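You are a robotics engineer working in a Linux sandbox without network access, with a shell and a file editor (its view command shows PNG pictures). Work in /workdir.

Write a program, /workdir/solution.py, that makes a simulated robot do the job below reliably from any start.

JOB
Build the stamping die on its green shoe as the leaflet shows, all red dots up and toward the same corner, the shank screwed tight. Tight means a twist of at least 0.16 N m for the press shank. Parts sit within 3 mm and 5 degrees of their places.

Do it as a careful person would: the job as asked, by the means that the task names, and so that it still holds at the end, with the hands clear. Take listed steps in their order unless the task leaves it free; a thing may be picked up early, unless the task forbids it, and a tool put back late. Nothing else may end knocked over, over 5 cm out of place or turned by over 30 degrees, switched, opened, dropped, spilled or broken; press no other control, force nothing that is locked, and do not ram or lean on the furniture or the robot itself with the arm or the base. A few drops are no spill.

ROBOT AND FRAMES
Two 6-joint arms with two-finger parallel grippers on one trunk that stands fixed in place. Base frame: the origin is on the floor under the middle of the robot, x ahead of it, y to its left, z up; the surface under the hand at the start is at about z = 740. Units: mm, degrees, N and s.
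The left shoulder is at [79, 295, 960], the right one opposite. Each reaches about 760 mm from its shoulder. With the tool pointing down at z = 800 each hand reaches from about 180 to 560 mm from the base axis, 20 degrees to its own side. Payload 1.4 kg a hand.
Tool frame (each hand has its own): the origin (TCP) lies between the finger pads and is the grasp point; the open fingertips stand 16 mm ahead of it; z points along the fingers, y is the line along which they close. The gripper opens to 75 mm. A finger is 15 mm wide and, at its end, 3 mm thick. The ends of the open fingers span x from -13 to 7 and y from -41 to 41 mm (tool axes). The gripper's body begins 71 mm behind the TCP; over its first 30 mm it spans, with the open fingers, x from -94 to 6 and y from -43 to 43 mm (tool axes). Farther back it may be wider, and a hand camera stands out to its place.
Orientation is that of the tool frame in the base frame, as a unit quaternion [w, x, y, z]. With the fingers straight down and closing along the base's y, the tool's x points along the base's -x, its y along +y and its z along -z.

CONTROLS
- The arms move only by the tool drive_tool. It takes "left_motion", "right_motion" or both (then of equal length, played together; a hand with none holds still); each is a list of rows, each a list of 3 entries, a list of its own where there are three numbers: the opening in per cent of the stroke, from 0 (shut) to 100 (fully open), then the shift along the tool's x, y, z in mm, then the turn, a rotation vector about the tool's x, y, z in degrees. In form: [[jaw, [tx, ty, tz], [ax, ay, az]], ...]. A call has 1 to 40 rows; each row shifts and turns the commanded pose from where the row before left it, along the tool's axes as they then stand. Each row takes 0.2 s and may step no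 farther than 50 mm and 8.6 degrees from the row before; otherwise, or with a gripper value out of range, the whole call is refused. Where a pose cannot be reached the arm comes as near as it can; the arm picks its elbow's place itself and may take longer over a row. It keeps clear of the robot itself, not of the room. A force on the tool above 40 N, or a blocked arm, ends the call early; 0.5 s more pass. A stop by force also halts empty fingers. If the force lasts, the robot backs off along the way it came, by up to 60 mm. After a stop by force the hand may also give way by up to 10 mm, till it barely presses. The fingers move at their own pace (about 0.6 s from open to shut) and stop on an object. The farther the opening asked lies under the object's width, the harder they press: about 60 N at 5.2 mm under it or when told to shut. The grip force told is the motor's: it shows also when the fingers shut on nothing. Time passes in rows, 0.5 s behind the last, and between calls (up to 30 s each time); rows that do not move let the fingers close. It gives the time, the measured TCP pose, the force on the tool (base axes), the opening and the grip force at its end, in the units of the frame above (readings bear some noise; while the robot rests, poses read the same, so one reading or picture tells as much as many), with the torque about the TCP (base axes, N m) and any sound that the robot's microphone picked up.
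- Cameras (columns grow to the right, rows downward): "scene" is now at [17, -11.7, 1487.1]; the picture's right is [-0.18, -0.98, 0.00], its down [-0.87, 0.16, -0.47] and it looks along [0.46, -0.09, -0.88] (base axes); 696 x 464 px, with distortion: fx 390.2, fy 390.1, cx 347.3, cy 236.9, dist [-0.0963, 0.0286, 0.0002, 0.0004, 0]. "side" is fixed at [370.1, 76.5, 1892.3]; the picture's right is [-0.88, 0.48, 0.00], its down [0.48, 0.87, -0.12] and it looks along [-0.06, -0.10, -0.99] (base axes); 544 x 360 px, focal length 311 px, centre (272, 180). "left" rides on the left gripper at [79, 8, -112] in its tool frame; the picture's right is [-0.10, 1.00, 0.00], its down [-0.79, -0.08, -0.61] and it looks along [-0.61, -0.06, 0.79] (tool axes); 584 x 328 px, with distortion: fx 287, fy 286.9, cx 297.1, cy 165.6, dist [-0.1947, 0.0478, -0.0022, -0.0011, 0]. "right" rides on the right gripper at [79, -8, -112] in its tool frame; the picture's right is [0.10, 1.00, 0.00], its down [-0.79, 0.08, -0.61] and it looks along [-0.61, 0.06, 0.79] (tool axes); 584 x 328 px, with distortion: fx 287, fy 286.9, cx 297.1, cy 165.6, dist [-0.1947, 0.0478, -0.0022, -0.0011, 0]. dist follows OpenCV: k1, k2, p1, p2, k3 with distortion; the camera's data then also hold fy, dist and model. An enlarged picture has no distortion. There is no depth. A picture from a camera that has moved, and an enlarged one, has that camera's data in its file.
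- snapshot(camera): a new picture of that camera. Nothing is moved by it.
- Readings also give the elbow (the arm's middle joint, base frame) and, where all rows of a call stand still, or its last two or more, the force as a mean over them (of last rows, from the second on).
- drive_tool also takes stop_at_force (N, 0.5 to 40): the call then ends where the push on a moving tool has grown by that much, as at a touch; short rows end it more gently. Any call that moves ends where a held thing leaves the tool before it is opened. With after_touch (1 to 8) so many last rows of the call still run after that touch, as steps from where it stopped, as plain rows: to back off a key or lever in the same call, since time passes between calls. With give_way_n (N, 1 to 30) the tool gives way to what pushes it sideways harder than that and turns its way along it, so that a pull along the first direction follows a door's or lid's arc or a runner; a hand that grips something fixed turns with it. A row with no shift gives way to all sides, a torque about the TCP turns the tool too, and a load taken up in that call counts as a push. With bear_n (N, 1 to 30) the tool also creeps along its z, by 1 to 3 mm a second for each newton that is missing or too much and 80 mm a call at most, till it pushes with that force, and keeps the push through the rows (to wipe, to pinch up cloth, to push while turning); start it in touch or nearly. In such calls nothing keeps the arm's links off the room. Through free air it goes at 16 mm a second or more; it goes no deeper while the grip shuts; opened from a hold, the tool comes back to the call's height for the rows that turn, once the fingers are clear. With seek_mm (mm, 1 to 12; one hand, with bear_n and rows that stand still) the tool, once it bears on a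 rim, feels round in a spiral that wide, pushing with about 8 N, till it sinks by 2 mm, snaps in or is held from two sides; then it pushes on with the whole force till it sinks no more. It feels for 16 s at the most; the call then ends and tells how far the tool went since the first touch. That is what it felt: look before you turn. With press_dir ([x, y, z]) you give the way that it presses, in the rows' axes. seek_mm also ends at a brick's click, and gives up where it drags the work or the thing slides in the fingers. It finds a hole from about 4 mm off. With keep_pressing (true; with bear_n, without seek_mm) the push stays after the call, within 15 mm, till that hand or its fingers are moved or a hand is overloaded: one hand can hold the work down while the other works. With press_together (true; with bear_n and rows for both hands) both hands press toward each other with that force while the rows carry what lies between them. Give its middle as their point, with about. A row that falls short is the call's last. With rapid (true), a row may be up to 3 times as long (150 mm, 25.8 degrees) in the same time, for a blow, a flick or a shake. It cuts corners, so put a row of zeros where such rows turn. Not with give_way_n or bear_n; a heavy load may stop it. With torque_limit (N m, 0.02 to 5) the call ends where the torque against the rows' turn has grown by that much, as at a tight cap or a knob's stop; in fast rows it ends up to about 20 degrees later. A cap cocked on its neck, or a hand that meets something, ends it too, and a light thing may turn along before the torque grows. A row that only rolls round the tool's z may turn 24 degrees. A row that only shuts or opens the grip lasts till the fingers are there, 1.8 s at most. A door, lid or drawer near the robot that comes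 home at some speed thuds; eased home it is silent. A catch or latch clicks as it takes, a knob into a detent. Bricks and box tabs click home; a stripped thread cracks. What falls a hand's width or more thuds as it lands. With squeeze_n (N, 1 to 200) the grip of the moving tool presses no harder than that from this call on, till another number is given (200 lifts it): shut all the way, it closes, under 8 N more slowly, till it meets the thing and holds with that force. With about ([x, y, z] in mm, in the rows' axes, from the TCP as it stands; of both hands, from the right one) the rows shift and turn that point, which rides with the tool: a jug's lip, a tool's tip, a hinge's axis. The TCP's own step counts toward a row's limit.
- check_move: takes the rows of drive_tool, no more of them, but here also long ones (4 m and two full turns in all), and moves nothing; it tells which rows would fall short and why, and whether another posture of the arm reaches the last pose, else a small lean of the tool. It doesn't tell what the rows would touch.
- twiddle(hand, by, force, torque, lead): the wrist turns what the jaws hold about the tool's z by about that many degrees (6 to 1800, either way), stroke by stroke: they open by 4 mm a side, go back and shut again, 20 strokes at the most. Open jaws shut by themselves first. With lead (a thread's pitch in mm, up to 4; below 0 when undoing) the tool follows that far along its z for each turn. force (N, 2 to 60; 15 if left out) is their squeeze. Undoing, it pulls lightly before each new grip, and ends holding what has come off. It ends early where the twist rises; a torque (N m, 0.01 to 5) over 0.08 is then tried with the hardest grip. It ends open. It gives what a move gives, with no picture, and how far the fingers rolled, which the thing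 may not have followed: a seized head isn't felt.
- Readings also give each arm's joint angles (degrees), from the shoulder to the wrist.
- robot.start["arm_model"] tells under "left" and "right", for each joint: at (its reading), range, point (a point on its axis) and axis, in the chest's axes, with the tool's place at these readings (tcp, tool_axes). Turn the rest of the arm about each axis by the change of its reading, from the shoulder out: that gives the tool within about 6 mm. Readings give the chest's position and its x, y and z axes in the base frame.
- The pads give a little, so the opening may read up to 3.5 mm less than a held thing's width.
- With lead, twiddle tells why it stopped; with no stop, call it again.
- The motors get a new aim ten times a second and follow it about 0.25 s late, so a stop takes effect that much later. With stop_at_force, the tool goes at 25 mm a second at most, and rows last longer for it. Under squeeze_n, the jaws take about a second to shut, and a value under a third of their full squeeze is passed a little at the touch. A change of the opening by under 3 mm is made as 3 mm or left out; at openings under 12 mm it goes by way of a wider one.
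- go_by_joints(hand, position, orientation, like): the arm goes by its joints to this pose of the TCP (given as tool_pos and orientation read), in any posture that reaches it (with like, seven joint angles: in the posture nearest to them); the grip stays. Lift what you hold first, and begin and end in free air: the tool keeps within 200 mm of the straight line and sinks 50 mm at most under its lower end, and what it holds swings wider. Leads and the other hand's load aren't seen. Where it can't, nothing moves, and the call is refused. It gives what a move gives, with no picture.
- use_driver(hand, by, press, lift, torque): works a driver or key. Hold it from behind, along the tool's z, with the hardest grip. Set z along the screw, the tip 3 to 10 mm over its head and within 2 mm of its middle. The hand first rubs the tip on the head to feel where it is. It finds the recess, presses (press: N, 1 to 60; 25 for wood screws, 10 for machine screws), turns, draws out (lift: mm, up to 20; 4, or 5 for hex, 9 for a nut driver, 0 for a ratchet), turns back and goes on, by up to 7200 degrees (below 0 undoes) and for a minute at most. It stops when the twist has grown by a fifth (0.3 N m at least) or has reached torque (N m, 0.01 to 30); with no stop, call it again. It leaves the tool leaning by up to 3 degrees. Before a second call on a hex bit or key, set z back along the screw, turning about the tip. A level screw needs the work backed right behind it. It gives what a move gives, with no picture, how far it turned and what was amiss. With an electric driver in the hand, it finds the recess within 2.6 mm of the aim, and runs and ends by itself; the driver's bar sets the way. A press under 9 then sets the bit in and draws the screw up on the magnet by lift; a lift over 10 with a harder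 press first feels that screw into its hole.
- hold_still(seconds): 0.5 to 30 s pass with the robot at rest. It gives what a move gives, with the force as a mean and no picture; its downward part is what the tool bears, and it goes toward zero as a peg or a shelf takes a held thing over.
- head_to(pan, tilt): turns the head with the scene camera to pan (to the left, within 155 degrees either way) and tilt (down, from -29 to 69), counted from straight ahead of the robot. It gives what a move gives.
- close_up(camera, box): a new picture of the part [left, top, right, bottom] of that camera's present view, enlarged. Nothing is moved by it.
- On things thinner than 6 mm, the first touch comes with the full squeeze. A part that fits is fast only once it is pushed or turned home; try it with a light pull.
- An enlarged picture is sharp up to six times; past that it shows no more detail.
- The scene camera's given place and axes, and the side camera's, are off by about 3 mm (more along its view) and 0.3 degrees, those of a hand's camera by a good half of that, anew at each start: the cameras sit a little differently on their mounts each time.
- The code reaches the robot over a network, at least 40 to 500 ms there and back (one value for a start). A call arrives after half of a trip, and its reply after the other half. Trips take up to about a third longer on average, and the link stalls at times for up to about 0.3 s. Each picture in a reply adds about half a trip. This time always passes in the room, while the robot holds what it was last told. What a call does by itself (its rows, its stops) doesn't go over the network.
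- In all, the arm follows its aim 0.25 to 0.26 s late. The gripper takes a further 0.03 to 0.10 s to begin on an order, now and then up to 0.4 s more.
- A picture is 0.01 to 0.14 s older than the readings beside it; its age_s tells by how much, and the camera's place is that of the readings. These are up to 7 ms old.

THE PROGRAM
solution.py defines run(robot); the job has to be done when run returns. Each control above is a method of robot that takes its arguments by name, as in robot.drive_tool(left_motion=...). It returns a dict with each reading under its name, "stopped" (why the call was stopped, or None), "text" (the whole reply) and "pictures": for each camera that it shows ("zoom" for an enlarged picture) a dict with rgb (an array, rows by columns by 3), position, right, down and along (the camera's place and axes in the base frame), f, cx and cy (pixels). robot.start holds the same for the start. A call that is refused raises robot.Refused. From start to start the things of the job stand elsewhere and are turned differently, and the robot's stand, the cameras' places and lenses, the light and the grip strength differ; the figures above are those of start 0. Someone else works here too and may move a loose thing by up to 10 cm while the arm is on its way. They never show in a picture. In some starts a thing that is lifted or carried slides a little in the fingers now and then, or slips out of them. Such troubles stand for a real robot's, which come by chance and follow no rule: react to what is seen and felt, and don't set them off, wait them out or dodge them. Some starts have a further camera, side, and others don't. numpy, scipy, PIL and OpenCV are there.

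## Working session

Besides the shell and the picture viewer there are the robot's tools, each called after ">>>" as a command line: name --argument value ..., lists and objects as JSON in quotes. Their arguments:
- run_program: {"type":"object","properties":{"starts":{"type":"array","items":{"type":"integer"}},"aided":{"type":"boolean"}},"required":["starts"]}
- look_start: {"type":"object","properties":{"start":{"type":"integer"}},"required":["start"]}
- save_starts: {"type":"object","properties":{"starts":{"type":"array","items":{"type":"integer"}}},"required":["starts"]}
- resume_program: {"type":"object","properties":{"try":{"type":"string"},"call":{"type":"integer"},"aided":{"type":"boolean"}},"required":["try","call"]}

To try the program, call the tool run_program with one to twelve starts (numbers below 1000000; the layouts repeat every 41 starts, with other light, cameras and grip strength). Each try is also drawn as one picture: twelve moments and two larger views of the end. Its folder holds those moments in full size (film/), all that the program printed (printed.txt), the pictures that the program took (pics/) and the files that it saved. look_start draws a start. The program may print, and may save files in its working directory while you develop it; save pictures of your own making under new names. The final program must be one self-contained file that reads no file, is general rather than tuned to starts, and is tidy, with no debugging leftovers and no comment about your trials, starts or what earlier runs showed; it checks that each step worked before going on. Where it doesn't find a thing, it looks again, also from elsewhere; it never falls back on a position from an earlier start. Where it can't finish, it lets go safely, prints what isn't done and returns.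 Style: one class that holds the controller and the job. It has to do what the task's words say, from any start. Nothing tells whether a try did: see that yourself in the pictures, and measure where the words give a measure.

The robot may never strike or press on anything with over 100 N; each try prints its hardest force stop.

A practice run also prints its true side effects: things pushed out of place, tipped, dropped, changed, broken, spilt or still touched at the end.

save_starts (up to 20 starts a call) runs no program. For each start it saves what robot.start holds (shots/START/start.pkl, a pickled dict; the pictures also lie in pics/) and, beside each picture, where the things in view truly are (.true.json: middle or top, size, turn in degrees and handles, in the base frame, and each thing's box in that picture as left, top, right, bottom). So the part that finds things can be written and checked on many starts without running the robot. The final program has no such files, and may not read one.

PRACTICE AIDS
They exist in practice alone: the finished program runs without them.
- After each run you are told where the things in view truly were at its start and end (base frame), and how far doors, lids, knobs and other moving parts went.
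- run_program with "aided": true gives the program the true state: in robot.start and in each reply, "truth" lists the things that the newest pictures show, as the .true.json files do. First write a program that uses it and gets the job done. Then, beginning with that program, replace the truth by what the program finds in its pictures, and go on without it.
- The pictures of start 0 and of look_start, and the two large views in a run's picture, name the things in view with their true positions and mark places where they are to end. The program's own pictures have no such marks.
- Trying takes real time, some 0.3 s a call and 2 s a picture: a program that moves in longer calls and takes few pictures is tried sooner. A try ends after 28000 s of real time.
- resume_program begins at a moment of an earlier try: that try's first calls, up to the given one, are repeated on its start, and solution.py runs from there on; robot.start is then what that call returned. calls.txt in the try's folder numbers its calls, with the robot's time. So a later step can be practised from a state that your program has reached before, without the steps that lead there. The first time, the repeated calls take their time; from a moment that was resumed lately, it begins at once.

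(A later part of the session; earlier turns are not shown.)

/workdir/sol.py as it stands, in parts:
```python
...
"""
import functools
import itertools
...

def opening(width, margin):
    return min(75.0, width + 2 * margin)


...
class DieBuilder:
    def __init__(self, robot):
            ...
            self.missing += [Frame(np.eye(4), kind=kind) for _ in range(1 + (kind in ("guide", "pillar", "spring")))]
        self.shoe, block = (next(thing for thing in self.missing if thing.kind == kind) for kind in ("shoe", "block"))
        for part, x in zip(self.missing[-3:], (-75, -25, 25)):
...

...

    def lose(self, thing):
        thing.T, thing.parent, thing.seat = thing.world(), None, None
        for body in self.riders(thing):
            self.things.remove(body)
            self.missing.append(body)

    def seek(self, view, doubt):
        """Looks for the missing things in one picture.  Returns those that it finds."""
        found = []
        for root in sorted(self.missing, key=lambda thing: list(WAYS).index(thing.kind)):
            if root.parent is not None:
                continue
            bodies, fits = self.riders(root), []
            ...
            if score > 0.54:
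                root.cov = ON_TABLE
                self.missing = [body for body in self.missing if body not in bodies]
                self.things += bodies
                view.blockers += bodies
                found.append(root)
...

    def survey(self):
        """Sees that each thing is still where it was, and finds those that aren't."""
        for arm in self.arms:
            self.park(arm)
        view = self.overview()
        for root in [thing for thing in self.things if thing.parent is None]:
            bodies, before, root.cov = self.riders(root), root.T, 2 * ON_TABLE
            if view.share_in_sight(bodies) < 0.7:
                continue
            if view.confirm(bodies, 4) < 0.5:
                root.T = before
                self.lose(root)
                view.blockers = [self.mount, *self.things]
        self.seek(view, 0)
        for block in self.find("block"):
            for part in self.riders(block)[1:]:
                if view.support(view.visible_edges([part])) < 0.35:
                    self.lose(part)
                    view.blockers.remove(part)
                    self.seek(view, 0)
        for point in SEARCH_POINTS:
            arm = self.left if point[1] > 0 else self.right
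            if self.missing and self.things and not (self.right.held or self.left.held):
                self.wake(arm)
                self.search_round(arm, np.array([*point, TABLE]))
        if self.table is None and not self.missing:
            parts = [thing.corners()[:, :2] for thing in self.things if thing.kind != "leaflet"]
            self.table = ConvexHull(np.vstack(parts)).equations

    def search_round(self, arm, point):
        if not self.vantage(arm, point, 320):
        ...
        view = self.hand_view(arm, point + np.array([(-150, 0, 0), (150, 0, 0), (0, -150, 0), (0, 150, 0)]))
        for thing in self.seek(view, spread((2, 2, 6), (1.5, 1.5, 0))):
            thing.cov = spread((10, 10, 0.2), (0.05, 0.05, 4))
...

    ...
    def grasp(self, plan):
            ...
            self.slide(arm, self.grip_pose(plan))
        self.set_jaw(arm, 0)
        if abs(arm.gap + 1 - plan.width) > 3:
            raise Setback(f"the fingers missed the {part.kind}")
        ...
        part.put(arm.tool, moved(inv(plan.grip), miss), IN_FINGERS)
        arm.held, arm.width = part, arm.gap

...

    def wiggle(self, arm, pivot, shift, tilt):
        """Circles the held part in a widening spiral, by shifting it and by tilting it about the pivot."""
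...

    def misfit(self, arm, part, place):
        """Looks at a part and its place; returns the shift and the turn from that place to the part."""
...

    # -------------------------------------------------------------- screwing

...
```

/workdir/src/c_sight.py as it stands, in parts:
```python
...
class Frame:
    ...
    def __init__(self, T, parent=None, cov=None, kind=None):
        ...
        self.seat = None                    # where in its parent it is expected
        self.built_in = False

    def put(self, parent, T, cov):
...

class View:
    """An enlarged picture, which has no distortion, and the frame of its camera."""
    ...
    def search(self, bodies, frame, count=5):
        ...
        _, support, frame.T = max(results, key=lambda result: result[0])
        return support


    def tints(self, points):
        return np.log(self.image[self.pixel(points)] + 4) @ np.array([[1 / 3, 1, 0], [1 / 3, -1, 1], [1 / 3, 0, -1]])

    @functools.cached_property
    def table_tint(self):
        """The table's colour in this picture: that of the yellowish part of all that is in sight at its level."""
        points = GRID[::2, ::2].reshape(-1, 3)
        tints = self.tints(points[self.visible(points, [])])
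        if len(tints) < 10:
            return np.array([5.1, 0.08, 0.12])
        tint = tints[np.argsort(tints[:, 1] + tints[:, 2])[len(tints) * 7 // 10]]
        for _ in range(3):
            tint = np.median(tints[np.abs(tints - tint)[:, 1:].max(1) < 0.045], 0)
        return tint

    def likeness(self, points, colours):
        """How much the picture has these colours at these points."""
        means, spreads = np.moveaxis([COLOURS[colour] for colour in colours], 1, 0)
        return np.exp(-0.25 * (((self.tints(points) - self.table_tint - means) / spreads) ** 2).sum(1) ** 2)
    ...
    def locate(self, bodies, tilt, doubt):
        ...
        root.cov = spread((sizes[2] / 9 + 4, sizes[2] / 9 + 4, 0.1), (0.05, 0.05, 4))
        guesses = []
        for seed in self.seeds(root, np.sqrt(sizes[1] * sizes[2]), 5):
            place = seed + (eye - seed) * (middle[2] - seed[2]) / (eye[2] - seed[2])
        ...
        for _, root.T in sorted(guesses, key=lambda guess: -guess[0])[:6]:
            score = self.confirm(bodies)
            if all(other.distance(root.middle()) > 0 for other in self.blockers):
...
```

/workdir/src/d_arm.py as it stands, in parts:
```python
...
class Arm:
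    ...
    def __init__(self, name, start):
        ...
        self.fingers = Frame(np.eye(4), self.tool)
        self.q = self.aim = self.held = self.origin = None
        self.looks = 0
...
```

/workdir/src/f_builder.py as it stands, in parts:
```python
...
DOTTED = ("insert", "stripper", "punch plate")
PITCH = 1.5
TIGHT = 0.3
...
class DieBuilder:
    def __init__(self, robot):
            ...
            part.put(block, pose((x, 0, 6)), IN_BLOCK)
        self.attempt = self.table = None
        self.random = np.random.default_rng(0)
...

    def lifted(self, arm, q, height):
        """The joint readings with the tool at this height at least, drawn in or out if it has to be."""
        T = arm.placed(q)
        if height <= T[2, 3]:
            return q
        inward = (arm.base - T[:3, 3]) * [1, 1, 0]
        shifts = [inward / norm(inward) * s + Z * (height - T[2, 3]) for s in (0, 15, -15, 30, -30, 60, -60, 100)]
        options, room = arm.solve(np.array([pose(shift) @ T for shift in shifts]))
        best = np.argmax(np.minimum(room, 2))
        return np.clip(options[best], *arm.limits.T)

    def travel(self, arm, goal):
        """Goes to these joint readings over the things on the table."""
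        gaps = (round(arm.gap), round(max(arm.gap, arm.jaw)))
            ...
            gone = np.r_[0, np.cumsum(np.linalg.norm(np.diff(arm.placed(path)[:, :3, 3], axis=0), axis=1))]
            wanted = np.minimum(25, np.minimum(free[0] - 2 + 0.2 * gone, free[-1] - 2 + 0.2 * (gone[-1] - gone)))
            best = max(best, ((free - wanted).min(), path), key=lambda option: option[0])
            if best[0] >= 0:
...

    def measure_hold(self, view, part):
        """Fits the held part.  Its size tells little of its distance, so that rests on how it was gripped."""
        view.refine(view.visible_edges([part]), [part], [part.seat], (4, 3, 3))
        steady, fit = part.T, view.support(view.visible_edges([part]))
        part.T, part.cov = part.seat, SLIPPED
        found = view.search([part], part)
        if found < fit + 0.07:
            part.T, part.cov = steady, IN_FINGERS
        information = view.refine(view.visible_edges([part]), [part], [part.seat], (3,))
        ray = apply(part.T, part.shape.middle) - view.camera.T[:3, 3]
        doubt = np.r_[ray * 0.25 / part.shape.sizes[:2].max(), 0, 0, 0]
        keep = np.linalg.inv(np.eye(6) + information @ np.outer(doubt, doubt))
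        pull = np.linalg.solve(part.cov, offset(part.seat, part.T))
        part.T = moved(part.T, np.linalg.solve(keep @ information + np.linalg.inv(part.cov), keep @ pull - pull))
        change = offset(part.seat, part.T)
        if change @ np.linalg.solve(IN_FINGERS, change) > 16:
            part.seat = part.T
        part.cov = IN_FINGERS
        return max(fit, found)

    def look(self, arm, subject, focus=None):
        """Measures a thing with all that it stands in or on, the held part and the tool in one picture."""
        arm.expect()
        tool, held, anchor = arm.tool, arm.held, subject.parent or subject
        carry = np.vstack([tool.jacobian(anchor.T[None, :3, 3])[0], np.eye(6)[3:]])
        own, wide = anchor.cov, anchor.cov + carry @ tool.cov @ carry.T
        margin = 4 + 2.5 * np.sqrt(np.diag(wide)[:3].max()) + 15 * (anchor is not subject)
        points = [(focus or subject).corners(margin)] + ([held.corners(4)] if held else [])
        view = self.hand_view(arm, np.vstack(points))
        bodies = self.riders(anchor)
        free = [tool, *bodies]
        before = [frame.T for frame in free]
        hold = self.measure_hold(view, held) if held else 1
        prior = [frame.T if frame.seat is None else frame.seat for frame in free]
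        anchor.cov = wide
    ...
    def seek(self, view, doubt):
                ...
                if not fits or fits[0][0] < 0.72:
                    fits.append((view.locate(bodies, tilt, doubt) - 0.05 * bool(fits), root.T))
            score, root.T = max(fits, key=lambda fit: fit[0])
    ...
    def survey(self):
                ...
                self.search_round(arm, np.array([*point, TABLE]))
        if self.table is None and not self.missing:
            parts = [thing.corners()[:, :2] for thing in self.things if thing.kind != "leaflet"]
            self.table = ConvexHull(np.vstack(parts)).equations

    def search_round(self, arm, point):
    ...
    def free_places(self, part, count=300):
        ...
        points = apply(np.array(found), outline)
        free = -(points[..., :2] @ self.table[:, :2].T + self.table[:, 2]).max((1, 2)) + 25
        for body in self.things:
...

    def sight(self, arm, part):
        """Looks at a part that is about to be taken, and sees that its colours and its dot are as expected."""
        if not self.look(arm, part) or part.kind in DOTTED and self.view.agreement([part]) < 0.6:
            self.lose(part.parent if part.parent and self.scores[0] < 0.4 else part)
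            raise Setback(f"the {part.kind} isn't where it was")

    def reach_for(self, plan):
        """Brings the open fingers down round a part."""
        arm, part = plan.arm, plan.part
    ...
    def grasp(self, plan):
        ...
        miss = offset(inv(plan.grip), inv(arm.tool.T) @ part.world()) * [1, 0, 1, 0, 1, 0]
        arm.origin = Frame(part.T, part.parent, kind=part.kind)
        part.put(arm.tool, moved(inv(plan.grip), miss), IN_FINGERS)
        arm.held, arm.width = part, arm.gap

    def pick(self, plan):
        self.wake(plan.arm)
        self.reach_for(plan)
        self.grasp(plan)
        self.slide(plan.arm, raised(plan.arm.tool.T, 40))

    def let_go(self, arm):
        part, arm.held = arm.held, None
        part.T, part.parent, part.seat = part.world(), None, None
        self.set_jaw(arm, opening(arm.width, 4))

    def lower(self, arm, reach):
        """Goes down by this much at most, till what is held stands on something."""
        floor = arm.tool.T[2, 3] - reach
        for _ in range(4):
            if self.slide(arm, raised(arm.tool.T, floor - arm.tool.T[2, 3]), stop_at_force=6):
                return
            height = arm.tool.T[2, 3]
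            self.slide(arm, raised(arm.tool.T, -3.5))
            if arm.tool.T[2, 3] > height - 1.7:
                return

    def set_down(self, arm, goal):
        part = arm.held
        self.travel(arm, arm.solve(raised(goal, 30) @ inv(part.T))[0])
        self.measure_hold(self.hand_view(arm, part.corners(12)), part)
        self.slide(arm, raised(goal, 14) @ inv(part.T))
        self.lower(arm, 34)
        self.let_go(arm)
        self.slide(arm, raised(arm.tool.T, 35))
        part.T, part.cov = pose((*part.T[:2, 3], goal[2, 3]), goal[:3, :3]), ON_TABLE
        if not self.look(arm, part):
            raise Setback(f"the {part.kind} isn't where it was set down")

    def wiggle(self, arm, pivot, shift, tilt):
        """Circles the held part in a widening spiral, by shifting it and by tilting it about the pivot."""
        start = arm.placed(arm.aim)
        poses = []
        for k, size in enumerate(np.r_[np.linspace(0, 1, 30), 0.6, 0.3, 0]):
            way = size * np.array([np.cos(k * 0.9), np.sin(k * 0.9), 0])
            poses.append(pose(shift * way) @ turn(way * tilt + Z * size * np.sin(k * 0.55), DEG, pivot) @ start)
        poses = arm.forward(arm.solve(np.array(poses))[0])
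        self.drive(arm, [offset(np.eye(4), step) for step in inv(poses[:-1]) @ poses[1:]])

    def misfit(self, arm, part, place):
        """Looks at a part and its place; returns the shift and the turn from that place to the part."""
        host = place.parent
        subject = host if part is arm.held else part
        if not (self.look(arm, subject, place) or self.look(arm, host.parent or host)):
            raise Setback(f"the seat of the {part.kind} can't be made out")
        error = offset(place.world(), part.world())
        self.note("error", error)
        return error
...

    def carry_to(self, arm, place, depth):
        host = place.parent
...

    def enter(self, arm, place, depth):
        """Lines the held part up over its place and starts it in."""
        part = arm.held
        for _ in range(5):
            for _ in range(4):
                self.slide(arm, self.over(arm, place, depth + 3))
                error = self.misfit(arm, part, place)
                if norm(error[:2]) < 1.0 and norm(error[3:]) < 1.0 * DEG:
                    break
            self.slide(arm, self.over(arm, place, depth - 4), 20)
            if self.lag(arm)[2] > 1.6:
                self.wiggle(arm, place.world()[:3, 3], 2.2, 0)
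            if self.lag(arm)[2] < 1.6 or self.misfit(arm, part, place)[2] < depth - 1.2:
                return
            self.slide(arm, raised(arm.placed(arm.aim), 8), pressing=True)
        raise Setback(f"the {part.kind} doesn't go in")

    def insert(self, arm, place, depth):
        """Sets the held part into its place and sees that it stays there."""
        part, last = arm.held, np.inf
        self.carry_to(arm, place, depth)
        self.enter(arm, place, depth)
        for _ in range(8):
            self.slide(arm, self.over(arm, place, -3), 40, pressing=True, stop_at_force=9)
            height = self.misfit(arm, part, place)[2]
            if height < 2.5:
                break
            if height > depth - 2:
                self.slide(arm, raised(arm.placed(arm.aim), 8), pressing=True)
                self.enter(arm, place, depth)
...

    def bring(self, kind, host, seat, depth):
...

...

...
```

View /workdir/v/m.jpg

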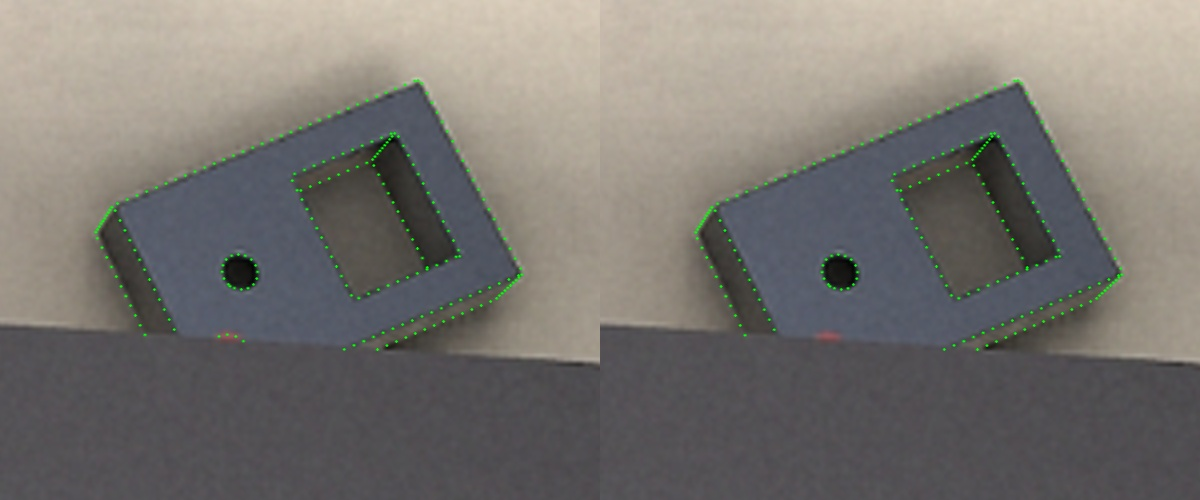

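```bash
cd /workdir && cp -r src src_v1 && python - <<'E'
import re
p='src/c_sight.py'; s=open(p).read()
s=s.replace('''        return support


    def tints''','''        return support

    def shortlist(self, bodies, poses, count):
        """Of many rough poses of the first body, the few that look best, each moved to its best guess."""
        root, ranked = bodies[0], []
        for root.T in poses:
            seen = self.visible_edges(bodies)
            if sum(map(len, seen.values())) > 25:
                score, root.T = self.guesses(seen, root, 1, 2500)[0][0]
                ranked.append((score * (0.4 + self.agreement(bodies)), root.T))
        return [T for _, T in sorted(ranked, key=lambda guess: -guess[0])[:count]]

    def search_among(self, body, poses):
        """Finds a body near one of many poses.  Returns how well its edges then fit."""
        fits = [(0.0, body.T)]
        for body.T in self.shortlist([body], poses, 6):
            fits.append((self.search([body], body, 2), body.T))
        support, body.T = max(fits, key=lambda fit: fit[0])
        return support

    def tints''')
a=s.index('        guesses = []\n        for seed in'); b=s.index('            score = self.confirm(bodies)')
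s=s[:a]+'''        seeds = self.seeds(root, np.sqrt(sizes[1] * sizes[2]), 5)
        places = seeds + (eye - seeds) * (middle[2] - seeds[:, 2:]) / (eye[2] - seeds[:, 2:])
        yaws = np.arange(0, 1 if is_round else 360, 15) * DEG
        guesses = self.shortlist(bodies, [pose(p * [1, 1, 0], rot(Z * yaw)) @ way for p in places for yaw in yaws], 6)
        root.cov, fits = ON_TABLE + doubt, [(0.0, way)]
        for root.T in guesses:
'''+s[b:]
s=s.replace('''        self.built_in = False
''','''        self.place = None                   # the place in the die into which it has been started
        self.built_in = False
''')
open(p,'w').write(s)

p='src/d_arm.py'; s=open(p).read()
s=s.replace("self.q = self.aim = self.held = self.origin = None","self.q = self.aim = self.held = None\n        self.origin = self.pickup = None    # where the held part was taken from, and the tool's pose there")
open(p,'w').write(s)

p='src/f_builder.py'; s=open(p).read()
def sub(name,new):
    global s
    m=re.search(r'    def %s\(self.*?(?=\n    def |\n    # ---|\n\ndef )'%name,s,re.S)
    s=s[:m.start()]+new.strip('\n')+'\n'+s[m.end():] if new else s[:m.start()]+s[m.end()+1:]
sub('lifted','''
    def lifted(self, arm, q, height):
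        """The joint readings with the tool at this height at least, drawn in or out if it has to be."""
        T = arm.placed(q)
        if height <= T[2, 3]:
            return q
        inward = (arm.base - T[:3, 3]) * [1, 1, 0]
        shifts = [inward / norm(inward) * s + Z * (height - T[2, 3]) for s in (0, 15, -15, 30, -30, 60, -60, 100)]
        options, room = arm.solve(np.array([pose(shift) @ T for shift in shifts]))
        options = np.clip(options, *(arm.limits + [4 * DEG, -4 * DEG]).T)
        free = self.clearance(arm, options, (round(arm.gap),), load=arm.held)
        return options[np.argmax(np.minimum(room, 2) + np.minimum(free, 4) * 3)]
''')
s=s.replace('''            wanted = np.minimum(25, np.minimum(free[0] - 2 + 0.2 * gone, free[-1] - 2 + 0.2 * (gone[-1] - gone)))
''','''            near_ends = np.minimum(free[0] + 0.2 * gone, free[-1] + 0.2 * (gone[-1] - gone)) - 2
            wanted = np.minimum(35 if arm.held else 25, near_ends)
''')
sub('measure_hold','''
    def measure_hold(self, view, part):
        """Fits the held part, also where it has slid or swung in the fingers.  Tells whether it is made out."""
        view.refine(view.visible_edges([part]), [part], [part.seat], (4, 3, 3))
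        steady, fit = part.T, view.support(view.visible_edges([part]))
        part.T, part.cov = part.seat, SLIPPED
        found = view.search([part], part)
        if max(fit, found) < GOOD_FIT + 0.08:
            down = -part.parent.T[2, :3] * [1, 0, 1]
            slips = itertools.product(np.arange(0, part.shape.sizes[2] / 2, 8), np.arange(-60, 61, 15) * DEG)
            found = view.search_among(part, [turn(Y, swing) @ pose(slide * down) @ part.seat for slide, swing in slips])
        if found < fit + 0.07:
            part.T, part.cov = steady, IN_FINGERS
        self.hold_score = max(fit, found)
        if max(fit, found) < GOOD_FIT:
            part.T, part.cov = part.seat, IN_FINGERS
            return False
        # The part's size in the picture tells little of its distance, so that rests on how it was gripped.
        information = view.refine(view.visible_edges([part]), [part], [part.seat], (3,))
        ray = apply(part.T, part.shape.middle) - view.camera.T[:3, 3]
        doubt = np.r_[ray * 0.25 / part.shape.sizes[:2].max(), 0, 0, 0]
        keep = np.linalg.inv(np.eye(6) + information @ np.outer(doubt, doubt))
        pull = np.linalg.solve(part.cov, offset(part.seat, part.T))
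        part.T = moved(part.T, np.linalg.solve(keep @ information + np.linalg.inv(part.cov), keep @ pull - pull))
        change = offset(part.seat, part.T)
        if change @ np.linalg.solve(IN_FINGERS, change) > 16:
            part.seat = part.T
        part.cov = IN_FINGERS
        return True

    def check_hold(self, arm):
        if not self.measure_hold(self.hand_view(arm, arm.held.corners(25)), arm.held):
            raise Setback(f"the {arm.held.kind} can't be made out in the fingers")
''')
E
grep -n "part.seat\], (3,))" src/f_builder.py
```

```text
235:        information = view.refine(view.visible_edges([part]), [part], [part.seat], (3,))
```

```bash
cd /workdir && cat > edit.py <<'E'
import re
class Src:
    def __init__(s,p): s.p=p; s.s=open(p).read()
    def sub(s,name,new):
        m=re.search(r'    def %s\(self.*?(?=\n    def |\n    # ---|\n    @|\n\ndef |\Z)'%name,s.s,re.S)
        s.s=s.s[:m.start()]+new.strip('\n')+'\n'+s.s[m.end():] if new else s.s[:m.start()]+s.s[m.end()+1:]
    def rep(s,a,b):
        assert s.s.count(a)==1,(s.s.count(a),a)
        s.s=s.s.replace(a,b)
    def save(s): open(s.p,'w').write(s.s)
E
python - <<'E'
import sys; sys.path.insert(0,'/workdir')
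from edit import Src
f=Src('/workdir/src/f_builder.py')
f.rep('PITCH = 1.5','GOOD_FIT = 0.55\nPITCH = 1.5')
f.sub('lifted','''
    def lifted(self, arm, q, height):
        """The joint readings with the tool at this height at least, drawn in or out if it has to be."""
        T = arm.placed(q)
        if height <= T[2, 3]:
            return q
        inward = (arm.base - T[:3, 3]) * [1, 1, 0]
        shifts = [inward / norm(inward) * s + Z * (height - T[2, 3]) for s in (0, 15, -15, 30, -30, 60, -60, 100)]
        options, room = arm.solve(np.array([pose(shift) @ T for shift in shifts]))
        options = np.clip(options, *(arm.limits + [4 * DEG, -4 * DEG]).T)
        free = self.clearance(arm, options, (round(arm.gap),), load=arm.held)
        return options[np.argmax(np.minimum(room, 4) + 3 * np.minimum(free, 2))]
''')
f.rep('''            wanted = np.minimum(25, np.minimum(free[0] - 2 + 0.2 * gone, free[-1] - 2 + 0.2 * (gone[-1] - gone)))
''','''            near_ends = np.minimum(free[0] + 0.2 * gone, free[-1] + 0.2 * (gone[-1] - gone)) - 2
            wanted = np.minimum(35 if arm.held else 25, near_ends)
''')
f.sub('measure_hold','''
    def measure_hold(self, view, part):
        """Fits the held part, also where it has slid or swung in the fingers.  Returns how well it fits."""
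        view.refine(view.visible_edges([part]), [part], [part.seat], (4, 3, 3))
        steady, fit = part.T, view.support(view.visible_edges([part]))
        part.T, part.cov = part.seat, SLIPPED
        found = view.search([part], part)
        if max(fit, found) < GOOD_FIT + 0.1:
            near, down = part.T, -part.parent.T[2, :3] * [1, 0, 1]
            slips = itertools.product(np.arange(0, part.shape.sizes[2] / 2, 8), np.arange(-60, 61, 15) * DEG)
            far = view.search_among(part, [turn(Y, swing) @ pose(slide * down) @ part.seat for slide, swing in slips])
            if far > max(fit + 0.07, found + 0.07, GOOD_FIT):
                found, part.seat = far, part.T
            else:
                part.T = near
        if found < fit + 0.07:
            part.T, part.cov, found = steady, IN_FINGERS, fit
        # The part's size in the picture tells little of its distance, so that rests on how it was gripped.
        information = view.refine(view.visible_edges([part]), [part], [part.seat], (3,))
        ray = apply(part.T, part.shape.middle) - view.camera.T[:3, 3]
        doubt = np.r_[ray * 0.25 / part.shape.sizes[:2].max(), 0, 0, 0]
        keep = np.linalg.inv(np.eye(6) + information @ np.outer(doubt, doubt))
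        pull = np.linalg.solve(part.cov, offset(part.seat, part.T))
        part.T = moved(part.T, np.linalg.solve(keep @ information + np.linalg.inv(part.cov), keep @ pull - pull))
        part.cov, change = IN_FINGERS, offset(part.seat, part.T)
        if found < GOOD_FIT:
            part.T = part.seat
        elif change @ np.linalg.solve(IN_FINGERS, change) > 16:
            part.seat = part.T
        return found

    def sees_hold(self, arm):
        return self.measure_hold(self.hand_view(arm, arm.held.corners(20)), arm.held) >= GOOD_FIT
''')
f.sub('look','''
    def look(self, arm, subject, focus=None, guesses=()):
        """Measures a thing with all that it stands in or on, the held part and the tool in one picture.
        Returns the view if the thing is made out, near its last pose or one of the `guesses`."""
        arm.expect()
        tool, held, anchor = arm.tool, arm.held, subject.parent or subject
        carry = np.vstack([tool.jacobian(anchor.T[None, :3, 3])[0], np.eye(6)[3:]])
        own, wide = anchor.cov, anchor.cov + carry @ tool.cov @ carry.T
        margin = 4 + 2.5 * np.sqrt(np.diag(wide)[:3].max()) + 15 * (anchor is not subject)
        points = [(focus or subject).corners(margin)] + ([held.corners(4)] if held else [])
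        view = self.hand_view(arm, np.vstack(points + [apply(anchor.T @ T, subject.shape.middle) for T in guesses]))
        if held and self.measure_hold(view, held) < GOOD_FIT:
            raise Setback(f"the {held.kind} can't be made out in the fingers")
        bodies = self.riders(anchor)
        free = [tool, *bodies]
        before = [frame.T for frame in free]
        prior = [frame.T if frame.seat is None else frame.seat for frame in free]
        anchor.cov = wide
        fit = view.search(bodies, anchor)
        anchor.cov = own
        self.note("fit", fit)
        if fit > 0.45 and anchor is not subject:
            fit = view.search_among(subject, guesses) if guesses else view.search([subject], subject, 3)
            if guesses:
                prior[free.index(subject)] = subject.T
        self.note("fit", fit)
        if fit < GOOD_FIT - 0.05:
            for frame, T in zip(free, before):
                frame.T = T
            return None
        information = view.refine(view.visible_edges(bodies), free, prior, (3, 5, 3, 3))
        posterior = np.linalg.inv(information + block_diag(*[np.linalg.inv(frame.cov) for frame in free]))
        arm.learn(posterior[:6, :6])
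        k = 6 * free.index(anchor)
        anchor.cov = posterior[k:k + 6, k:k + 6] + spread((1, 1, 0.03), (0.01, 0.01, 0.5))
        return view
''')
f.rep("- 0.05 * bool(fits)","- 0.1 * bool(fits)")
f.rep('''        if self.table is None and not self.missing:
            parts = [thing.corners()[:, :2] for thing in self.things if thing.kind != "leaflet"]
            self.table = ConvexHull(np.vstack(parts)).equations
''','''        self.spots += [thing.corners()[:, :2] for thing in self.things if thing.kind != "leaflet"]
''')
f.rep("self.attempt = self.table = None","self.spots = []                     # where things have stood, so where there is table\n        self.attempt = None")
f.rep("        free = -(points[..., :2] @ self.table[:, :2].T + self.table[:, 2]).max((1, 2)) + 25",
"        rim = ConvexHull(np.vstack(self.spots)).equations\n        free = -(points[..., :2] @ rim[:, :2].T + rim[:, 2]).max((1, 2)) + 25")
f.sub('sight','''
    def sight(self, arm, part):
        """Looks at a part that is about to be taken, and sees that its colours and its dot are as expected."""
        view = self.look(arm, part)
        if not view or part.kind in DOTTED and view.agreement([part]) < 0.6:
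            self.lose(part.parent if part.parent and not self.look(arm, part.parent) else part)
            raise Setback(f"the {part.kind} isn't where it was")
''')
f.rep("        arm.origin = Frame(part.T, part.parent, kind=part.kind)\n","        arm.origin, arm.pickup = Frame(part.T, part.parent, kind=part.kind), arm.tool.T\n")
f.sub('pick','''
    def pick(self, plan):
        self.wake(plan.arm)
        self.reach_for(plan)
        self.grasp(plan)

    def lift(self, arm):
        """Lifts the gripped part, and puts it back at once if it doesn't come along as it should."""
        part, gripped = arm.held, arm.held.T
        part.place = None
        self.slide(arm, raised(arm.tool.T, 40))
        if not self.sees_hold(arm) or np.abs(apply(inv(gripped) @ part.T, part.shape.edges[:, :3])
                                             - part.shape.edges[:, :3]).max() > 7:
            self.lay_back(arm)
            raise Setback(f"the {part.kind} slid in the fingers")

    def carry(self, arm, goal):
        """Takes the held part to a pose, and sees how it sits in the fingers before it comes down to it."""
        part = arm.held
        T = goal @ inv(part.T)
        self.travel(arm, self.lifted(arm, arm.solve(T)[0], T[2, 3] + part.shape.sizes[2] / 4))
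        if not self.sees_hold(arm) or arm.solve(goal @ inv(part.T))[1] < 0:
            raise Setback(f"the {part.kind} has moved in the fingers")
        self.travel(arm, arm.solve(goal @ inv(part.T))[0])
''')
f.sub('let_go','''
    def let_go(self, arm):
        """Opens the fingers and draws them up off the part."""
        part, arm.held = arm.held, None
        part.T, part.parent, part.seat, part.cov = part.world(), None, None, ON_TABLE
        self.set_jaw(arm, opening(arm.width, 4))
        self.slide(arm, raised(arm.tool.T, 35))
''')
f.sub('set_down','''
    def set_down(self, arm, goal):
        part = arm.held
        self.carry(arm, raised(goal, 16))
        self.lower(arm, 36)
        self.let_go(arm)
        part.T = pose((*part.T[:2, 3], goal[2, 3]), goal[:3, :3])
        self.sight(arm, part)

    def lay_back(self, arm):
        """From over the spot where it was taken, lowers the held part by feel and lets it go."""
        part, origin = arm.held, arm.origin
        self.lower(arm, arm.tool.T[2, 3] - arm.pickup[2, 3] + 4)
        self.let_go(arm)
        part.T = origin.T
        if origin.parent:
            part.put(origin.parent, origin.T, IN_BLOCK)

    def put_back(self, arm):
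        part, origin = arm.held, arm.origin
        if part.place:
            self.let_go(arm)
            return self.lose(part)
        if origin.parent in self.find("block") and self.sees_hold(arm):
            arm.origin = Frame(origin.world())
            self.start(arm, origin, 24)
            return self.push_home(arm, origin, 24)
        self.travel(arm, arm.solve(raised(arm.pickup, 50))[0])
        self.lay_back(arm)
''')
f.sub('carry_to','')
f.sub('enter','''
    def enter(self, arm, place, depth):
        """Lines the held part up over its place and starts it in."""
        part = arm.held
        part.place = None
        for _ in range(5):
            for _ in range(4):
                self.slide(arm, self.over(arm, place, depth + 3))
                error = self.misfit(arm, part, place)
                if norm(error[:2]) < 1.0 and norm(error[3:]) < 1.0 * DEG:
                    break
            self.slide(arm, self.over(arm, place, depth - 4), 20)
            if self.lag(arm)[2] > 1.6:
                self.wiggle(arm, place.world()[:3, 3], 2.2, 0)
            if self.lag(arm)[2] < 1.6 or self.misfit(arm, part, place)[2] < depth - 1.2:
                part.place = place
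                return
            self.slide(arm, raised(arm.placed(arm.aim), 8), pressing=True)
        raise Setback(f"the {part.kind} doesn't go in")

    def start(self, arm, place, depth):
        """Carries the held part to its place and starts it in."""
        host = place.parent
        self.attempt = self.over(arm, place, 0)
        self.carry(arm, raised(place.world(), depth + 15))
        if not self.look(arm, host.parent or host):
            raise Setback(f"the {host.kind} isn't where it was")
        self.enter(arm, place, depth)
''')
f.sub('insert','''
    def push_home(self, arm, place, depth):
        """Takes the held part down to its seat, lets it go and sees that it stays there."""
        part, last = arm.held, np.inf
        for _ in range(8):
            self.slide(arm, self.over(arm, place, -3), 40, pressing=True, stop_at_force=9)
            height = self.misfit(arm, part, place)[2]
            if height < 2.5:
                break
            if height > depth - 2:
                self.slide(arm, raised(arm.placed(arm.aim), 8), pressing=True)
                self.enter(arm, place, depth)
            elif height > last - 1.5:
                self.wiggle(arm, place.world()[:3, 3] + Z * (depth - 5), 0.5, 2)
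            last = height
        else:
            raise Setback(f"the {part.kind} doesn't go down")
        self.let_go(arm)
        if not self.settle(arm, part, [0]):
            raise Setback(f"the {part.kind} isn't down in its place")
''')
f.sub('settle','''
    def settle(self, arm, part, heights):
        """Looks for a part at these heights over the place where it was let go.  Tells whether it is down."""
        place = part.place
        host = place.parent.parent or place.parent
        guesses = [inv(host.T) @ raised(place.world(), height) for height in heights]
        part.put(host, guesses[0], spread((0.5, 0.5, 3), (1.5, 1.5, 1)))
        if not self.look(arm, part, place, guesses if len(guesses) > 1 else ()):
            self.lose(part)
            return False
        error = offset(place.world(), part.world())
        self.note("error", error)
        play = 0.5 + part.T[2, 3] / 100
        part.cov = spread((play, play, 0.3), (0.3, 0.3, play))
        if error[2] > 3.5:
            part.seat = part.T
            return False
        part.place, part.built_in = None, host is self.shoe
        return True
''')
f.sub('bring','''
    def bring(self, kind, host, seat, depth):
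        """Takes a loose part of this kind to its seat, by way of a free place on the table if need be."""
        for _ in range(4):
            goal = host.world() @ seat
            loose = [part for part in self.find(kind) if not part.built_in]
            if not loose:
                raise Setback(f"the {kind} can't be found")
            loose = [part for part in loose if part.place] or loose
            plan = min((self.plan(self.right, part, part.world(), goal, depth) for part in loose), key=lambda p: p.cost)
            relay = self.plan_relay(plan.part, goal, depth) if plan.cost > 3 and not plan.part.place else None
            self.note("plan", kind, plan.cost, relay and (relay.cost, relay.arm.name, relay.goal[:3, 3]))
            if relay and relay.cost + 1.5 < plan.cost:
                self.pick(relay)
                self.lift(relay.arm)
                self.set_down(relay.arm, relay.goal)
            elif np.isfinite(plan.cost):
                started = plan.part.place
                place = Frame(inv(host.world()) @ (plan.goal if not started else plan.start), host, kind=kind)
                place.T[:, 3] = seat[:, 3]
                self.pick(plan)
                if not started:
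                    self.lift(self.right)
                    self.start(self.right, place, depth)
                return self.push_home(self.right, place, depth)
        raise Setback(f"the {kind} can't be reached")
''')
f.save()
E
```

```text
(no output)
```

```bash
cd /workdir && python - <<'E'
import sys; sys.path.insert(0,'/workdir')
from edit import Src
f=Src('/workdir/src/c_sight.py')
f.rep("# the place in the die into which it has been started","# the hole or seat that it was last in or over")
f.rep('''class View:''','''class Place(Frame):
    """The seat of a part in or on a host, and how far the part goes in from its first touch."""

    def __init__(self, kind, host, seat, depth):
        super().__init__(pose(seat), host, kind=kind)
        self.depth, self.taken = depth, False

    def error(self, part):
        return offset(self.world(), part.world())

    def root(self):
        return self.parent.parent or self.parent


class View:''')
f.save()
f=Src('/workdir/src/f_builder.py')
a=f.s.index('        self.shoe, block = '); b=f.s.index('        self.spots = []')
f.s=f.s[:a]+'''        named = {thing.kind: thing for thing in self.missing}
        self.shoe, self.shank = named["shoe"], named["shank"]
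        self.places = [Place(kind, named[host], seat, depth) for kind, host, seat, depth in STEPS]
        self.stand = Place("shank", named["rest"], (0, 0, 3), 7)
        for part, x in zip(self.missing[-3:], (-75, -25, 25)):
            part.place = Place(part.kind, named["block"], (x, 0, 6), 24)
            part.put(named["block"], part.place.T, IN_BLOCK)
'''+f.s[b:]
f.sub('lose','''
    def lose(self, thing):
        thing.T, thing.parent, thing.seat = thing.world(), None, None
        for body in self.riders(thing):
            self.things.remove(body)
            self.missing.append(body)

    def regain(self, thing):
        for body in self.riders(thing):
            self.missing.remove(body)
            self.things.append(body)
''')
f.rep('''                root.cov = ON_TABLE
                self.missing = [body for body in self.missing if body not in bodies]
                self.things += bodies
''','''                root.cov, root.place = ON_TABLE, None
                self.regain(root)
''')
f.sub('survey','''
    def survey(self):
        """Sees that each thing is still where it was, and finds those that aren't."""
        for arm in self.arms:
            self.park(arm)
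        view = self.overview()
        for root in [thing for thing in self.things if thing.parent is None]:
            bodies, before, root.cov = self.riders(root), root.T, 2 * ON_TABLE
            if view.share_in_sight(bodies) > 0.7 and view.confirm(bodies, 4) < 0.5:
                root.T = before
                self.lose(root)
        view.blockers = [self.mount, *self.things]
        self.seek(view, 0, [thing for thing in self.missing if not thing.place])
        for part in [thing for thing in self.things if thing.parent and not thing.built_in]:
            if view.support(view.visible_edges([part])) < 0.35:
                self.lose(part)
        for part in [thing for thing in self.missing if thing.place and thing.place.parent in self.things]:
            self.wake(self.right)
            if self.vantage(self.right, part.place.world()[:3, 3] + Z * part.shape.sizes[2] / 2, 230):
                self.regain(part)
                self.settle(self.right, part, np.arange(0, part.place.depth + 5, 5))
        view.blockers = [self.mount, *self.things]
        self.seek(view, 0, self.missing)
        for point in SEARCH_POINTS:
            arm = self.left if point[1] > 0 else self.right
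            if any(thing.kind != "leaflet" for thing in self.missing):
                self.wake(arm)
                self.search_round(arm, np.array([*point, TABLE]))
        self.spots += [thing.corners()[:, :2] for thing in self.things if thing.kind != "leaflet"]
''')
f.rep('''    def seek(self, view, doubt):
        """Looks for the missing things in one picture.  Returns those that it finds."""
        found = []
        for root in sorted(self.missing, key=''','''    def seek(self, view, doubt, wanted):
        """Looks for missing things on the table in one picture.  Returns those that it finds."""
        found = []
        for root in sorted(wanted, key=''')
f.rep("spread((2, 2, 6), (1.5, 1.5, 0))):","spread((2, 2, 6), (1.5, 1.5, 0)), self.missing):")
f.rep("        part.place = None\n        self.slide(arm, raised(arm.tool.T, 40))","        self.slide(arm, raised(arm.tool.T, 40))")
f.rep("        self.lower(arm, 36)\n        self.let_go(arm)\n        part.T = pose((*part.T[:2, 3], goal[2, 3]), goal[:3, :3])","        self.lower(arm, 36)\n        self.let_go(arm)\n        part.T, part.place = pose((*part.T[:2, 3], goal[2, 3]), goal[:3, :3]), None")
a=f.s.index('    def lay_back('); b=f.s.index('    def wiggle(')
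f.s=f.s[:a]+'''    def lay_back(self, arm):
        """From over the spot where it was taken, lowers the held part by feel and lets it go."""
        part, origin = arm.held, arm.origin
        self.lower(arm, arm.tool.T[2, 3] - arm.pickup[2, 3] + 4)
        self.let_go(arm)
        part.T, part.place = origin.T, origin.place
        if origin.parent:
            part.put(origin.parent, origin.T, IN_BLOCK)

    def put_back(self, arm):
        """Frees the hand: a part that is half in stays there, any other goes back to where it came from."""
        part, home = arm.held, arm.origin.place
        if part.place and norm(part.place.error(part)[:3]) < part.place.depth - 1:
            self.let_go(arm)
            self.lose(part)
        elif home and home.parent in self.things and self.sees_hold(arm):
            arm.origin.place = None
            home.T = min(home.T @ np.array(HOLDS[part.kind][1]), key=lambda T: norm(offset(T, arm.origin.T)[3:]))
            self.start(arm, home)
            self.push_home(arm, home)
        else:
            self.travel(arm, arm.solve(raised(arm.pickup, 50))[0])
            self.lay_back(arm)

'''+f.s[b:]
f.rep("        arm.origin, arm.pickup = Frame(part.T, part.parent, kind=part.kind), arm.tool.T\n","        arm.origin, arm.pickup = copy.copy(part), arm.tool.T\n        if part.place:\n            part.place.taken = False\n")
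a=f.s.index('    def misfit('); b=f.s.index('    # -------------------------------------------------------------- screwing')
f.s=f.s[:a]+'''    def misfit(self, arm, place):
        """Looks at the held part and its place; returns the shift and the turn from that place to the part."""
        if not (self.look(arm, place.parent, place) or self.look(arm, place.root())):
            raise Setback(f"the seat of the {place.kind} can't be made out")
        self.note("error", place.error(arm.held))
        return place.error(arm.held)

    def over(self, arm, place, height):
        """The pose of the tool that has the held part this high over its place."""
        return raised(place.world(), height) @ inv(arm.held.T)

    def start(self, arm, place):
        """Carries the held part to its place and starts it in."""
        self.attempt = self.over(arm, place, 0)
        self.carry(arm, raised(place.world(), place.depth + 15))
        if not self.look(arm, place.root()):
            raise Setback(f"the {place.root().kind} isn't where it was")
        arm.held.place = place
        self.enter(arm, place)

    def line_up(self, arm, place):
        for _ in range(4):
            self.slide(arm, self.over(arm, place, place.depth + 3))
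            error = self.misfit(arm, place)
            if norm(error[:2]) < 1.0 and norm(error[3:]) < 1.0 * DEG:
                return

    def enter(self, arm, place):
        """Lines the held part up over its place and feels it in."""
        for _ in range(5):
            self.line_up(arm, place)
            self.slide(arm, self.over(arm, place, place.depth - 4), 20)
            if self.lag(arm)[2] > 1.6:
                self.wiggle(arm, place.world()[:3, 3], 2.2, 0)
            if self.lag(arm)[2] < 1.6 or self.misfit(arm, place)[2] < place.depth - 1.2:
                return
            self.slide(arm, raised(arm.placed(arm.aim), 8), pressing=True)
        raise Setback(f"the {place.kind} doesn't go in")

    def push_home(self, arm, place):
        """Takes the held part down to its seat, lets it go and sees that it stays there."""
        part, last = arm.held, np.inf
        for _ in range(8):
            self.slide(arm, self.over(arm, place, -3), 40, pressing=True, stop_at_force=9)
            height = self.misfit(arm, place)[2]
            if height < 2.5:
                break
            if height > place.depth - 2:
                self.slide(arm, raised(arm.placed(arm.aim), 8), pressing=True)
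                self.enter(arm, place)
            elif height > last - 1.5:
                self.wiggle(arm, place.world()[:3, 3] + Z * (place.depth - 5), 0.5, 2)
            last = height
        else:
            raise Setback(f"the {part.kind} doesn't go down")
        self.let_go(arm)
        if not self.settle(arm, part, [0]):
            raise Setback(f"the {part.kind} isn't down in its place")

    def settle(self, arm, part, heights):
        """Looks for a part at these heights over the place where it was let go.  Tells whether it is down."""
        place, root = part.place, part.place.root()
        guesses = [inv(root.T) @ raised(place.world(), height) for height in heights]
        part.put(root, guesses[0], spread((0.5, 0.5, 3), (1.5, 1.5, 1)))
        if not self.look(arm, part, place, guesses if len(guesses) > 1 else ()):
            self.lose(part)
            return False
        self.note("error", place.error(part))
        play = 0.5 + part.T[2, 3] / 100
        part.cov = spread((play, play, 0.3), (0.3, 0.3, play))
        place.taken = place.error(part)[2] < 3.5
        part.built_in = place.taken and root is self.shoe
        if not place.taken:
            part.seat = part.T
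        return place.taken

    def bring(self, place):
        """Takes a loose part to its place, or to a spot on the table from which it can be taken there."""
        goal, arm = place.world(), self.right
        loose = [part for part in self.find(place.kind) if not part.built_in]
        if not loose or place.parent not in self.things:
            raise Setback(f"the {place.parent.kind if loose else place.kind} can't be found")
        half_in = [part for part in loose if part.place is place and norm(place.error(part)[:2]) < 5]
        plan = min((self.plan(arm, part, part.world(), goal, place.depth) for part in half_in or loose),
                   key=lambda plan: plan.cost)
        relay = self.plan_relay(plan.part, goal, place.depth) if plan.cost > 3 and not half_in else None
        self.note("plan", place.kind, plan.cost, relay and (relay.cost, relay.arm.name, relay.goal[:3, 3]))
        if relay and relay.cost + 1.5 < plan.cost:
            self.pick(relay)
            self.lift(relay.arm)
            self.set_down(relay.arm, relay.goal)
            return
        if not np.isfinite(plan.cost):
            raise Setback(f"the {place.kind} can't be reached")
        if half_in:
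            plan.goal = nearest_like(place.kind, goal, plan.start)
        place.T = inv(place.parent.world()) @ plan.goal
        self.pick(plan)
        if not half_in:
            self.lift(arm)
            self.start(arm, place)
        self.push_home(arm, place)

'''+f.s[b:]
f.rep('''home.T = min(home.T @ np.array(HOLDS[part.kind][1]), key=lambda T: norm(offset(T, arm.origin.T)[3:]))''','home.T = nearest_like(part.kind, home.T, arm.origin.T)')
f.sub('build','''
    # -------------------------------------------------------------- the whole

    def recover(self):
        """Frees the hands and looks at everything afresh."""
        for arm in self.arms:
            if arm.held:
                self.put_back(arm)
            elif arm.jaw == 0:
                self.set_jaw(arm, opening(arm.width, 4))
        self.survey()

    def fill(self, place):
        """Works at one place till its part is seen to be in it.  Tells whether that came about."""
        for _ in range(9):
            try:
                if self.unsure:
                    self.recover()
                    self.unsure = False
                if not place.taken:
                    self.bring(place)
            except (Setback, self.robot.Refused) as trouble:
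                print(f"Setback: {trouble}.")
                self.note("SETBACK", trouble)
                self.unsure = True
                self.failures += [] if self.attempt is None else [self.attempt]
                self.attempt = None
            if place.taken and not self.unsure:
                return True
        return False

    def build(self):
        for arm in self.arms:
            self.find_fingers(arm)
        self.take(self.robot.head_to(pan=-8, tilt=55))
        for place in self.places[:-1] + [self.stand]:
            if not self.fill(place):
                print("Not done", place.kind)
                return False
        return True
''')
f.rep("        self.attempt = None\n        self.random","        self.attempt, self.unsure = None, True\n        self.random")
f.rep("        arm.held, arm.width = part, arm.gap","        arm.held = part")
f.rep("        self.set_jaw(arm, 0)\n","        arm.width = plan.width - 1\n        self.set_jaw(arm, 0)\n")
f.rep("abs(arm.gap + 1 - plan.width) > 3","abs(arm.gap - arm.width) > 3")
f.save()
f=Src('/workdir/src/a_geometry.py'); f.rep("import functools","import copy\nimport functools"); f.save()
f=Src('/workdir/src/e_hand.py'); f.rep('''def opening(''','''def nearest_like(kind, T, other):
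    """Of the poses in which a part looks as it does at T, the one that is turned least from `other`."""
    return min(T @ np.array(HOLDS[kind][1]), key=lambda like: norm(offset(like, other)[3:]))


def opening('''); f.save()
E
cat > devb.py <<'E'
import sys,time,traceback
sys.path.insert(0,'/workdir')
import sol
from sol import *
import pickle
np.set_printoptions(precision=2,suppress=True,linewidth=170)
KIND={'die shoe':'shoe','die insert':'insert','strip guide':'guide','guide pillar':'pillar','stripper plate':'stripper','die spring':'spring','punch plate':'punch plate','round punch':'round punch','square punch':'square punch','top plate':'top plate','press shank':'shank','shank rest':'rest','tool block':'block','leaflet':'leaflet'}
def true_pose(t):
    R=rot(Z*t['yaw']*DEG)
    if t['name']=='press shank' and t['tilt']>45: return pose(t['centre'],R@rot(X*-t['tilt']*DEG))@pose((0,0,-23.5))
    return pose([*t['centre'][:2],t['foot_top_z'][0]],R)
def draw(view,bodies,scale=1.5):
    im=cv2.resize(view.rgb,None,fx=scale,fy=scale,interpolation=cv2.INTER_CUBIC)
    seen=view.visible_edges(bodies)
    if sum(map(len,seen.values())):
      for p in view.samples(seen,[])[0]: cv2.circle(im,tuple(np.round((p*scale+(scale-1)/2)*16).astype(int)),12,(0,255,0),-1,cv2.LINE_AA,4)
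    return im
def f6(e): return '['+' '.join(f'{v:.2f}' for v in e[:3])+' | '+' '.join(f'{v/DEG:.2f}' for v in e[3:])+']'
class Proxy:
    def __init__(s,robot,n=0): s.r=robot; s.calls=n; s.start=robot.start; s.Refused=robot.Refused
    def __getattr__(s,k):
        f=getattr(s.r,k)
        def g(**kw): s.calls+=1; return f(**kw)
        return g
def restore(s,path):
    s.__dict__.update(pickle.load(open('/workdir/runs/'+path,'rb')))
    for t in s.things+s.missing+s.places: t.shape=SHAPES[t.kind]
class Dev(DieBuilder):
    def __init__(s,robot,resume=None):
        if resume: restore(s,resume); s.robot=Proxy(robot,s.calls)
        else: s.n=0; super().__init__(Proxy(robot))
        s.log=open('log.txt','w'); s.t0=time.time(); s.fits=[]
    def state(s): return {k:v for k,v in s.__dict__.items() if k not in('robot','log','view')}
    def mark(s,name):
        s.calls=s.robot.calls; pickle.dump(s.state(),open(f'state{s.calls}.pkl','wb')); s.note('MARK',name,s.calls)
    def note(s,*w):
        if w[0]=='fit': return s.fits.append(w[1])
        print(f"{s.reply['t']:6.1f}",*[f6(x) if isinstance(x,np.ndarray) and x.shape==(6,) else f'{x:.2f}' if isinstance(x,float) else x for x in w],file=s.log,flush=True)
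    def drive(s,arm,rows,**o):
        aim=arm.aim; h=arm.name
        try: return super().drive(arm,rows,**o)
        finally:
            r=s.reply
            s.note('   .',h[0],len(rows),'miss',offset(arm.placed(aim),arm.tool.T),'F',r[h+'_wrist_force'],'Tz',r[h+'_wrist_torque'][2],'gap',r[h+'_finger_gap'],r[h+'_gripper_force'],r['stopped'] or '',*(l for l in r['text'].split('\n') if 'sound' in l or 'hear' in l or 'out of reach' in l))
    def hand_view(s,arm,points):
        s.view=super().hand_view(arm,points); s.n+=1; v=s.view
        pickle.dump((s.things,s.arms,arm,points,cv2.imencode('.png',v.rgb)[1],dict(f=v.f,cx=v.centre[0],cy=v.centre[1])),open(f'look{s.n:03d}.pkl','wb'))
        return v
    def measure_hold(s,view,part):
        H=part.T; r=super().measure_hold(view,part); s.note('  hold',s.n,part.kind,r,offset(H,part.T))
        cv2.imwrite(f'look{s.n:03d}.jpg',draw(view,[part])[...,::-1]); return r
    def look(s,arm,subject,*a):
        anchor=subject.parent or subject; s.fits=[]
        T0=arm.tool.T; A0=anchor.T
        ok=super().look(arm,subject,*a)
        s.note('  look',s.n,subject.kind,np.array(s.fits+[s.view.agreement([subject])]),'f',round(s.view.f),'rel',offset(inv(A0)@T0,inv(anchor.T)@arm.tool.T),'' if ok else 'FAILED')
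        cv2.imwrite(f'look{s.n:03d}.jpg',draw(s.view,[b for b in s.things if b.rides_on(anchor) or b is arm.held])[...,::-1])
        return ok
    def overview(s):
        v=super().overview(); cv2.imwrite(f'over{s.robot.calls}.png',v.rgb[...,::-1]); return v
    def bring(s,place):
        s.mark(place.kind); return super().bring(place)
    def recover(s):
        s.mark('recover'); return super().recover()
E
cat > solution.py <<'E'
import sys
sys.path.insert(0,'/workdir')
from devb import *
def run(robot):
    b=Dev(robot)
    try:
        b.build(); b.mark('screw')
    except Exception: b.note(traceback.format_exc()); print('EXC')
    b.note('real',time.time()-b.t0)
E
cp solution.py wrap_dev.py
cat > lg.py <<'E'
import sys,re
L=open(sys.argv[1]+'/log.txt').read().split('\n')
if len(sys.argv)>2:
    a,b=float(sys.argv[2]),float(sys.argv[3])
    for l in L:
        try: t=float(l.split()[0])
        except: print(l); continue
        if a<=t<=b: print(re.sub(r' +',' ',re.sub(r'(-?\d+\.\d\d)(?=[^[]*\]|.*gap)',lambda m:f'{float(m.group(1)):.1f}',l) if ' . ' in l or 'error' in l else l)[:int(sys.argv[4]) if len(sys.argv)>4 else 170])
else:
    out=''
    for l in L:
        if ' error ' in l:
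            v=[float(x) for x in re.findall(r'-?[\d.]+',l)[1:]]
            out+=f" ({(v[0]**2+v[1]**2)**.5:.1f},{(v[3]**2+v[4]**2+v[5]**2)**.5:.0f}d,z{v[2]:.0f})"
        elif '   . ' in l:
            if ' r 32 ' in l: out+=' W'
        elif 'FAILED' in l: out+=' '+re.search(r'look.*?\]',l).group(0)+'FAIL'
        elif ' hold ' in l:
            v=[float(x) for x in re.findall(r'-?[\d.]+',l)[2:]]
            if v[0]<0.62 or max(map(abs,v[1:4]))>2.5 or max(map(abs,v[4:]))>3: out+=' '+re.sub(' +',' ',l[8:])
        elif ' look ' in l or ' seek ' in l: pass
        elif ' plan ' in l: out+=' '+' '.join(re.sub(r'np.float64|array|(?<=\.\d)\d+','',l).split()[2:]).replace(' None','')
        elif ' MARK ' in l: out+='\n'+l.split()[0]+' #'+l.split()[-1]+(' recover' if 'recover' in l else '')
        else: out+='\n'+l[:200]
    print(out)
E
python build.py && python -c "import sol" && python -m pyflakes sol.py 2>/dev/null | head; nproc; free -g | head -2; df -h /workdir | tail -1
```

```text
1637 lines
2
               total        used        free      shared  buff/cache   available
Mem:               3           0           3           0           0           3
/dev/vda        252G  2.5G   79G   3% /
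```

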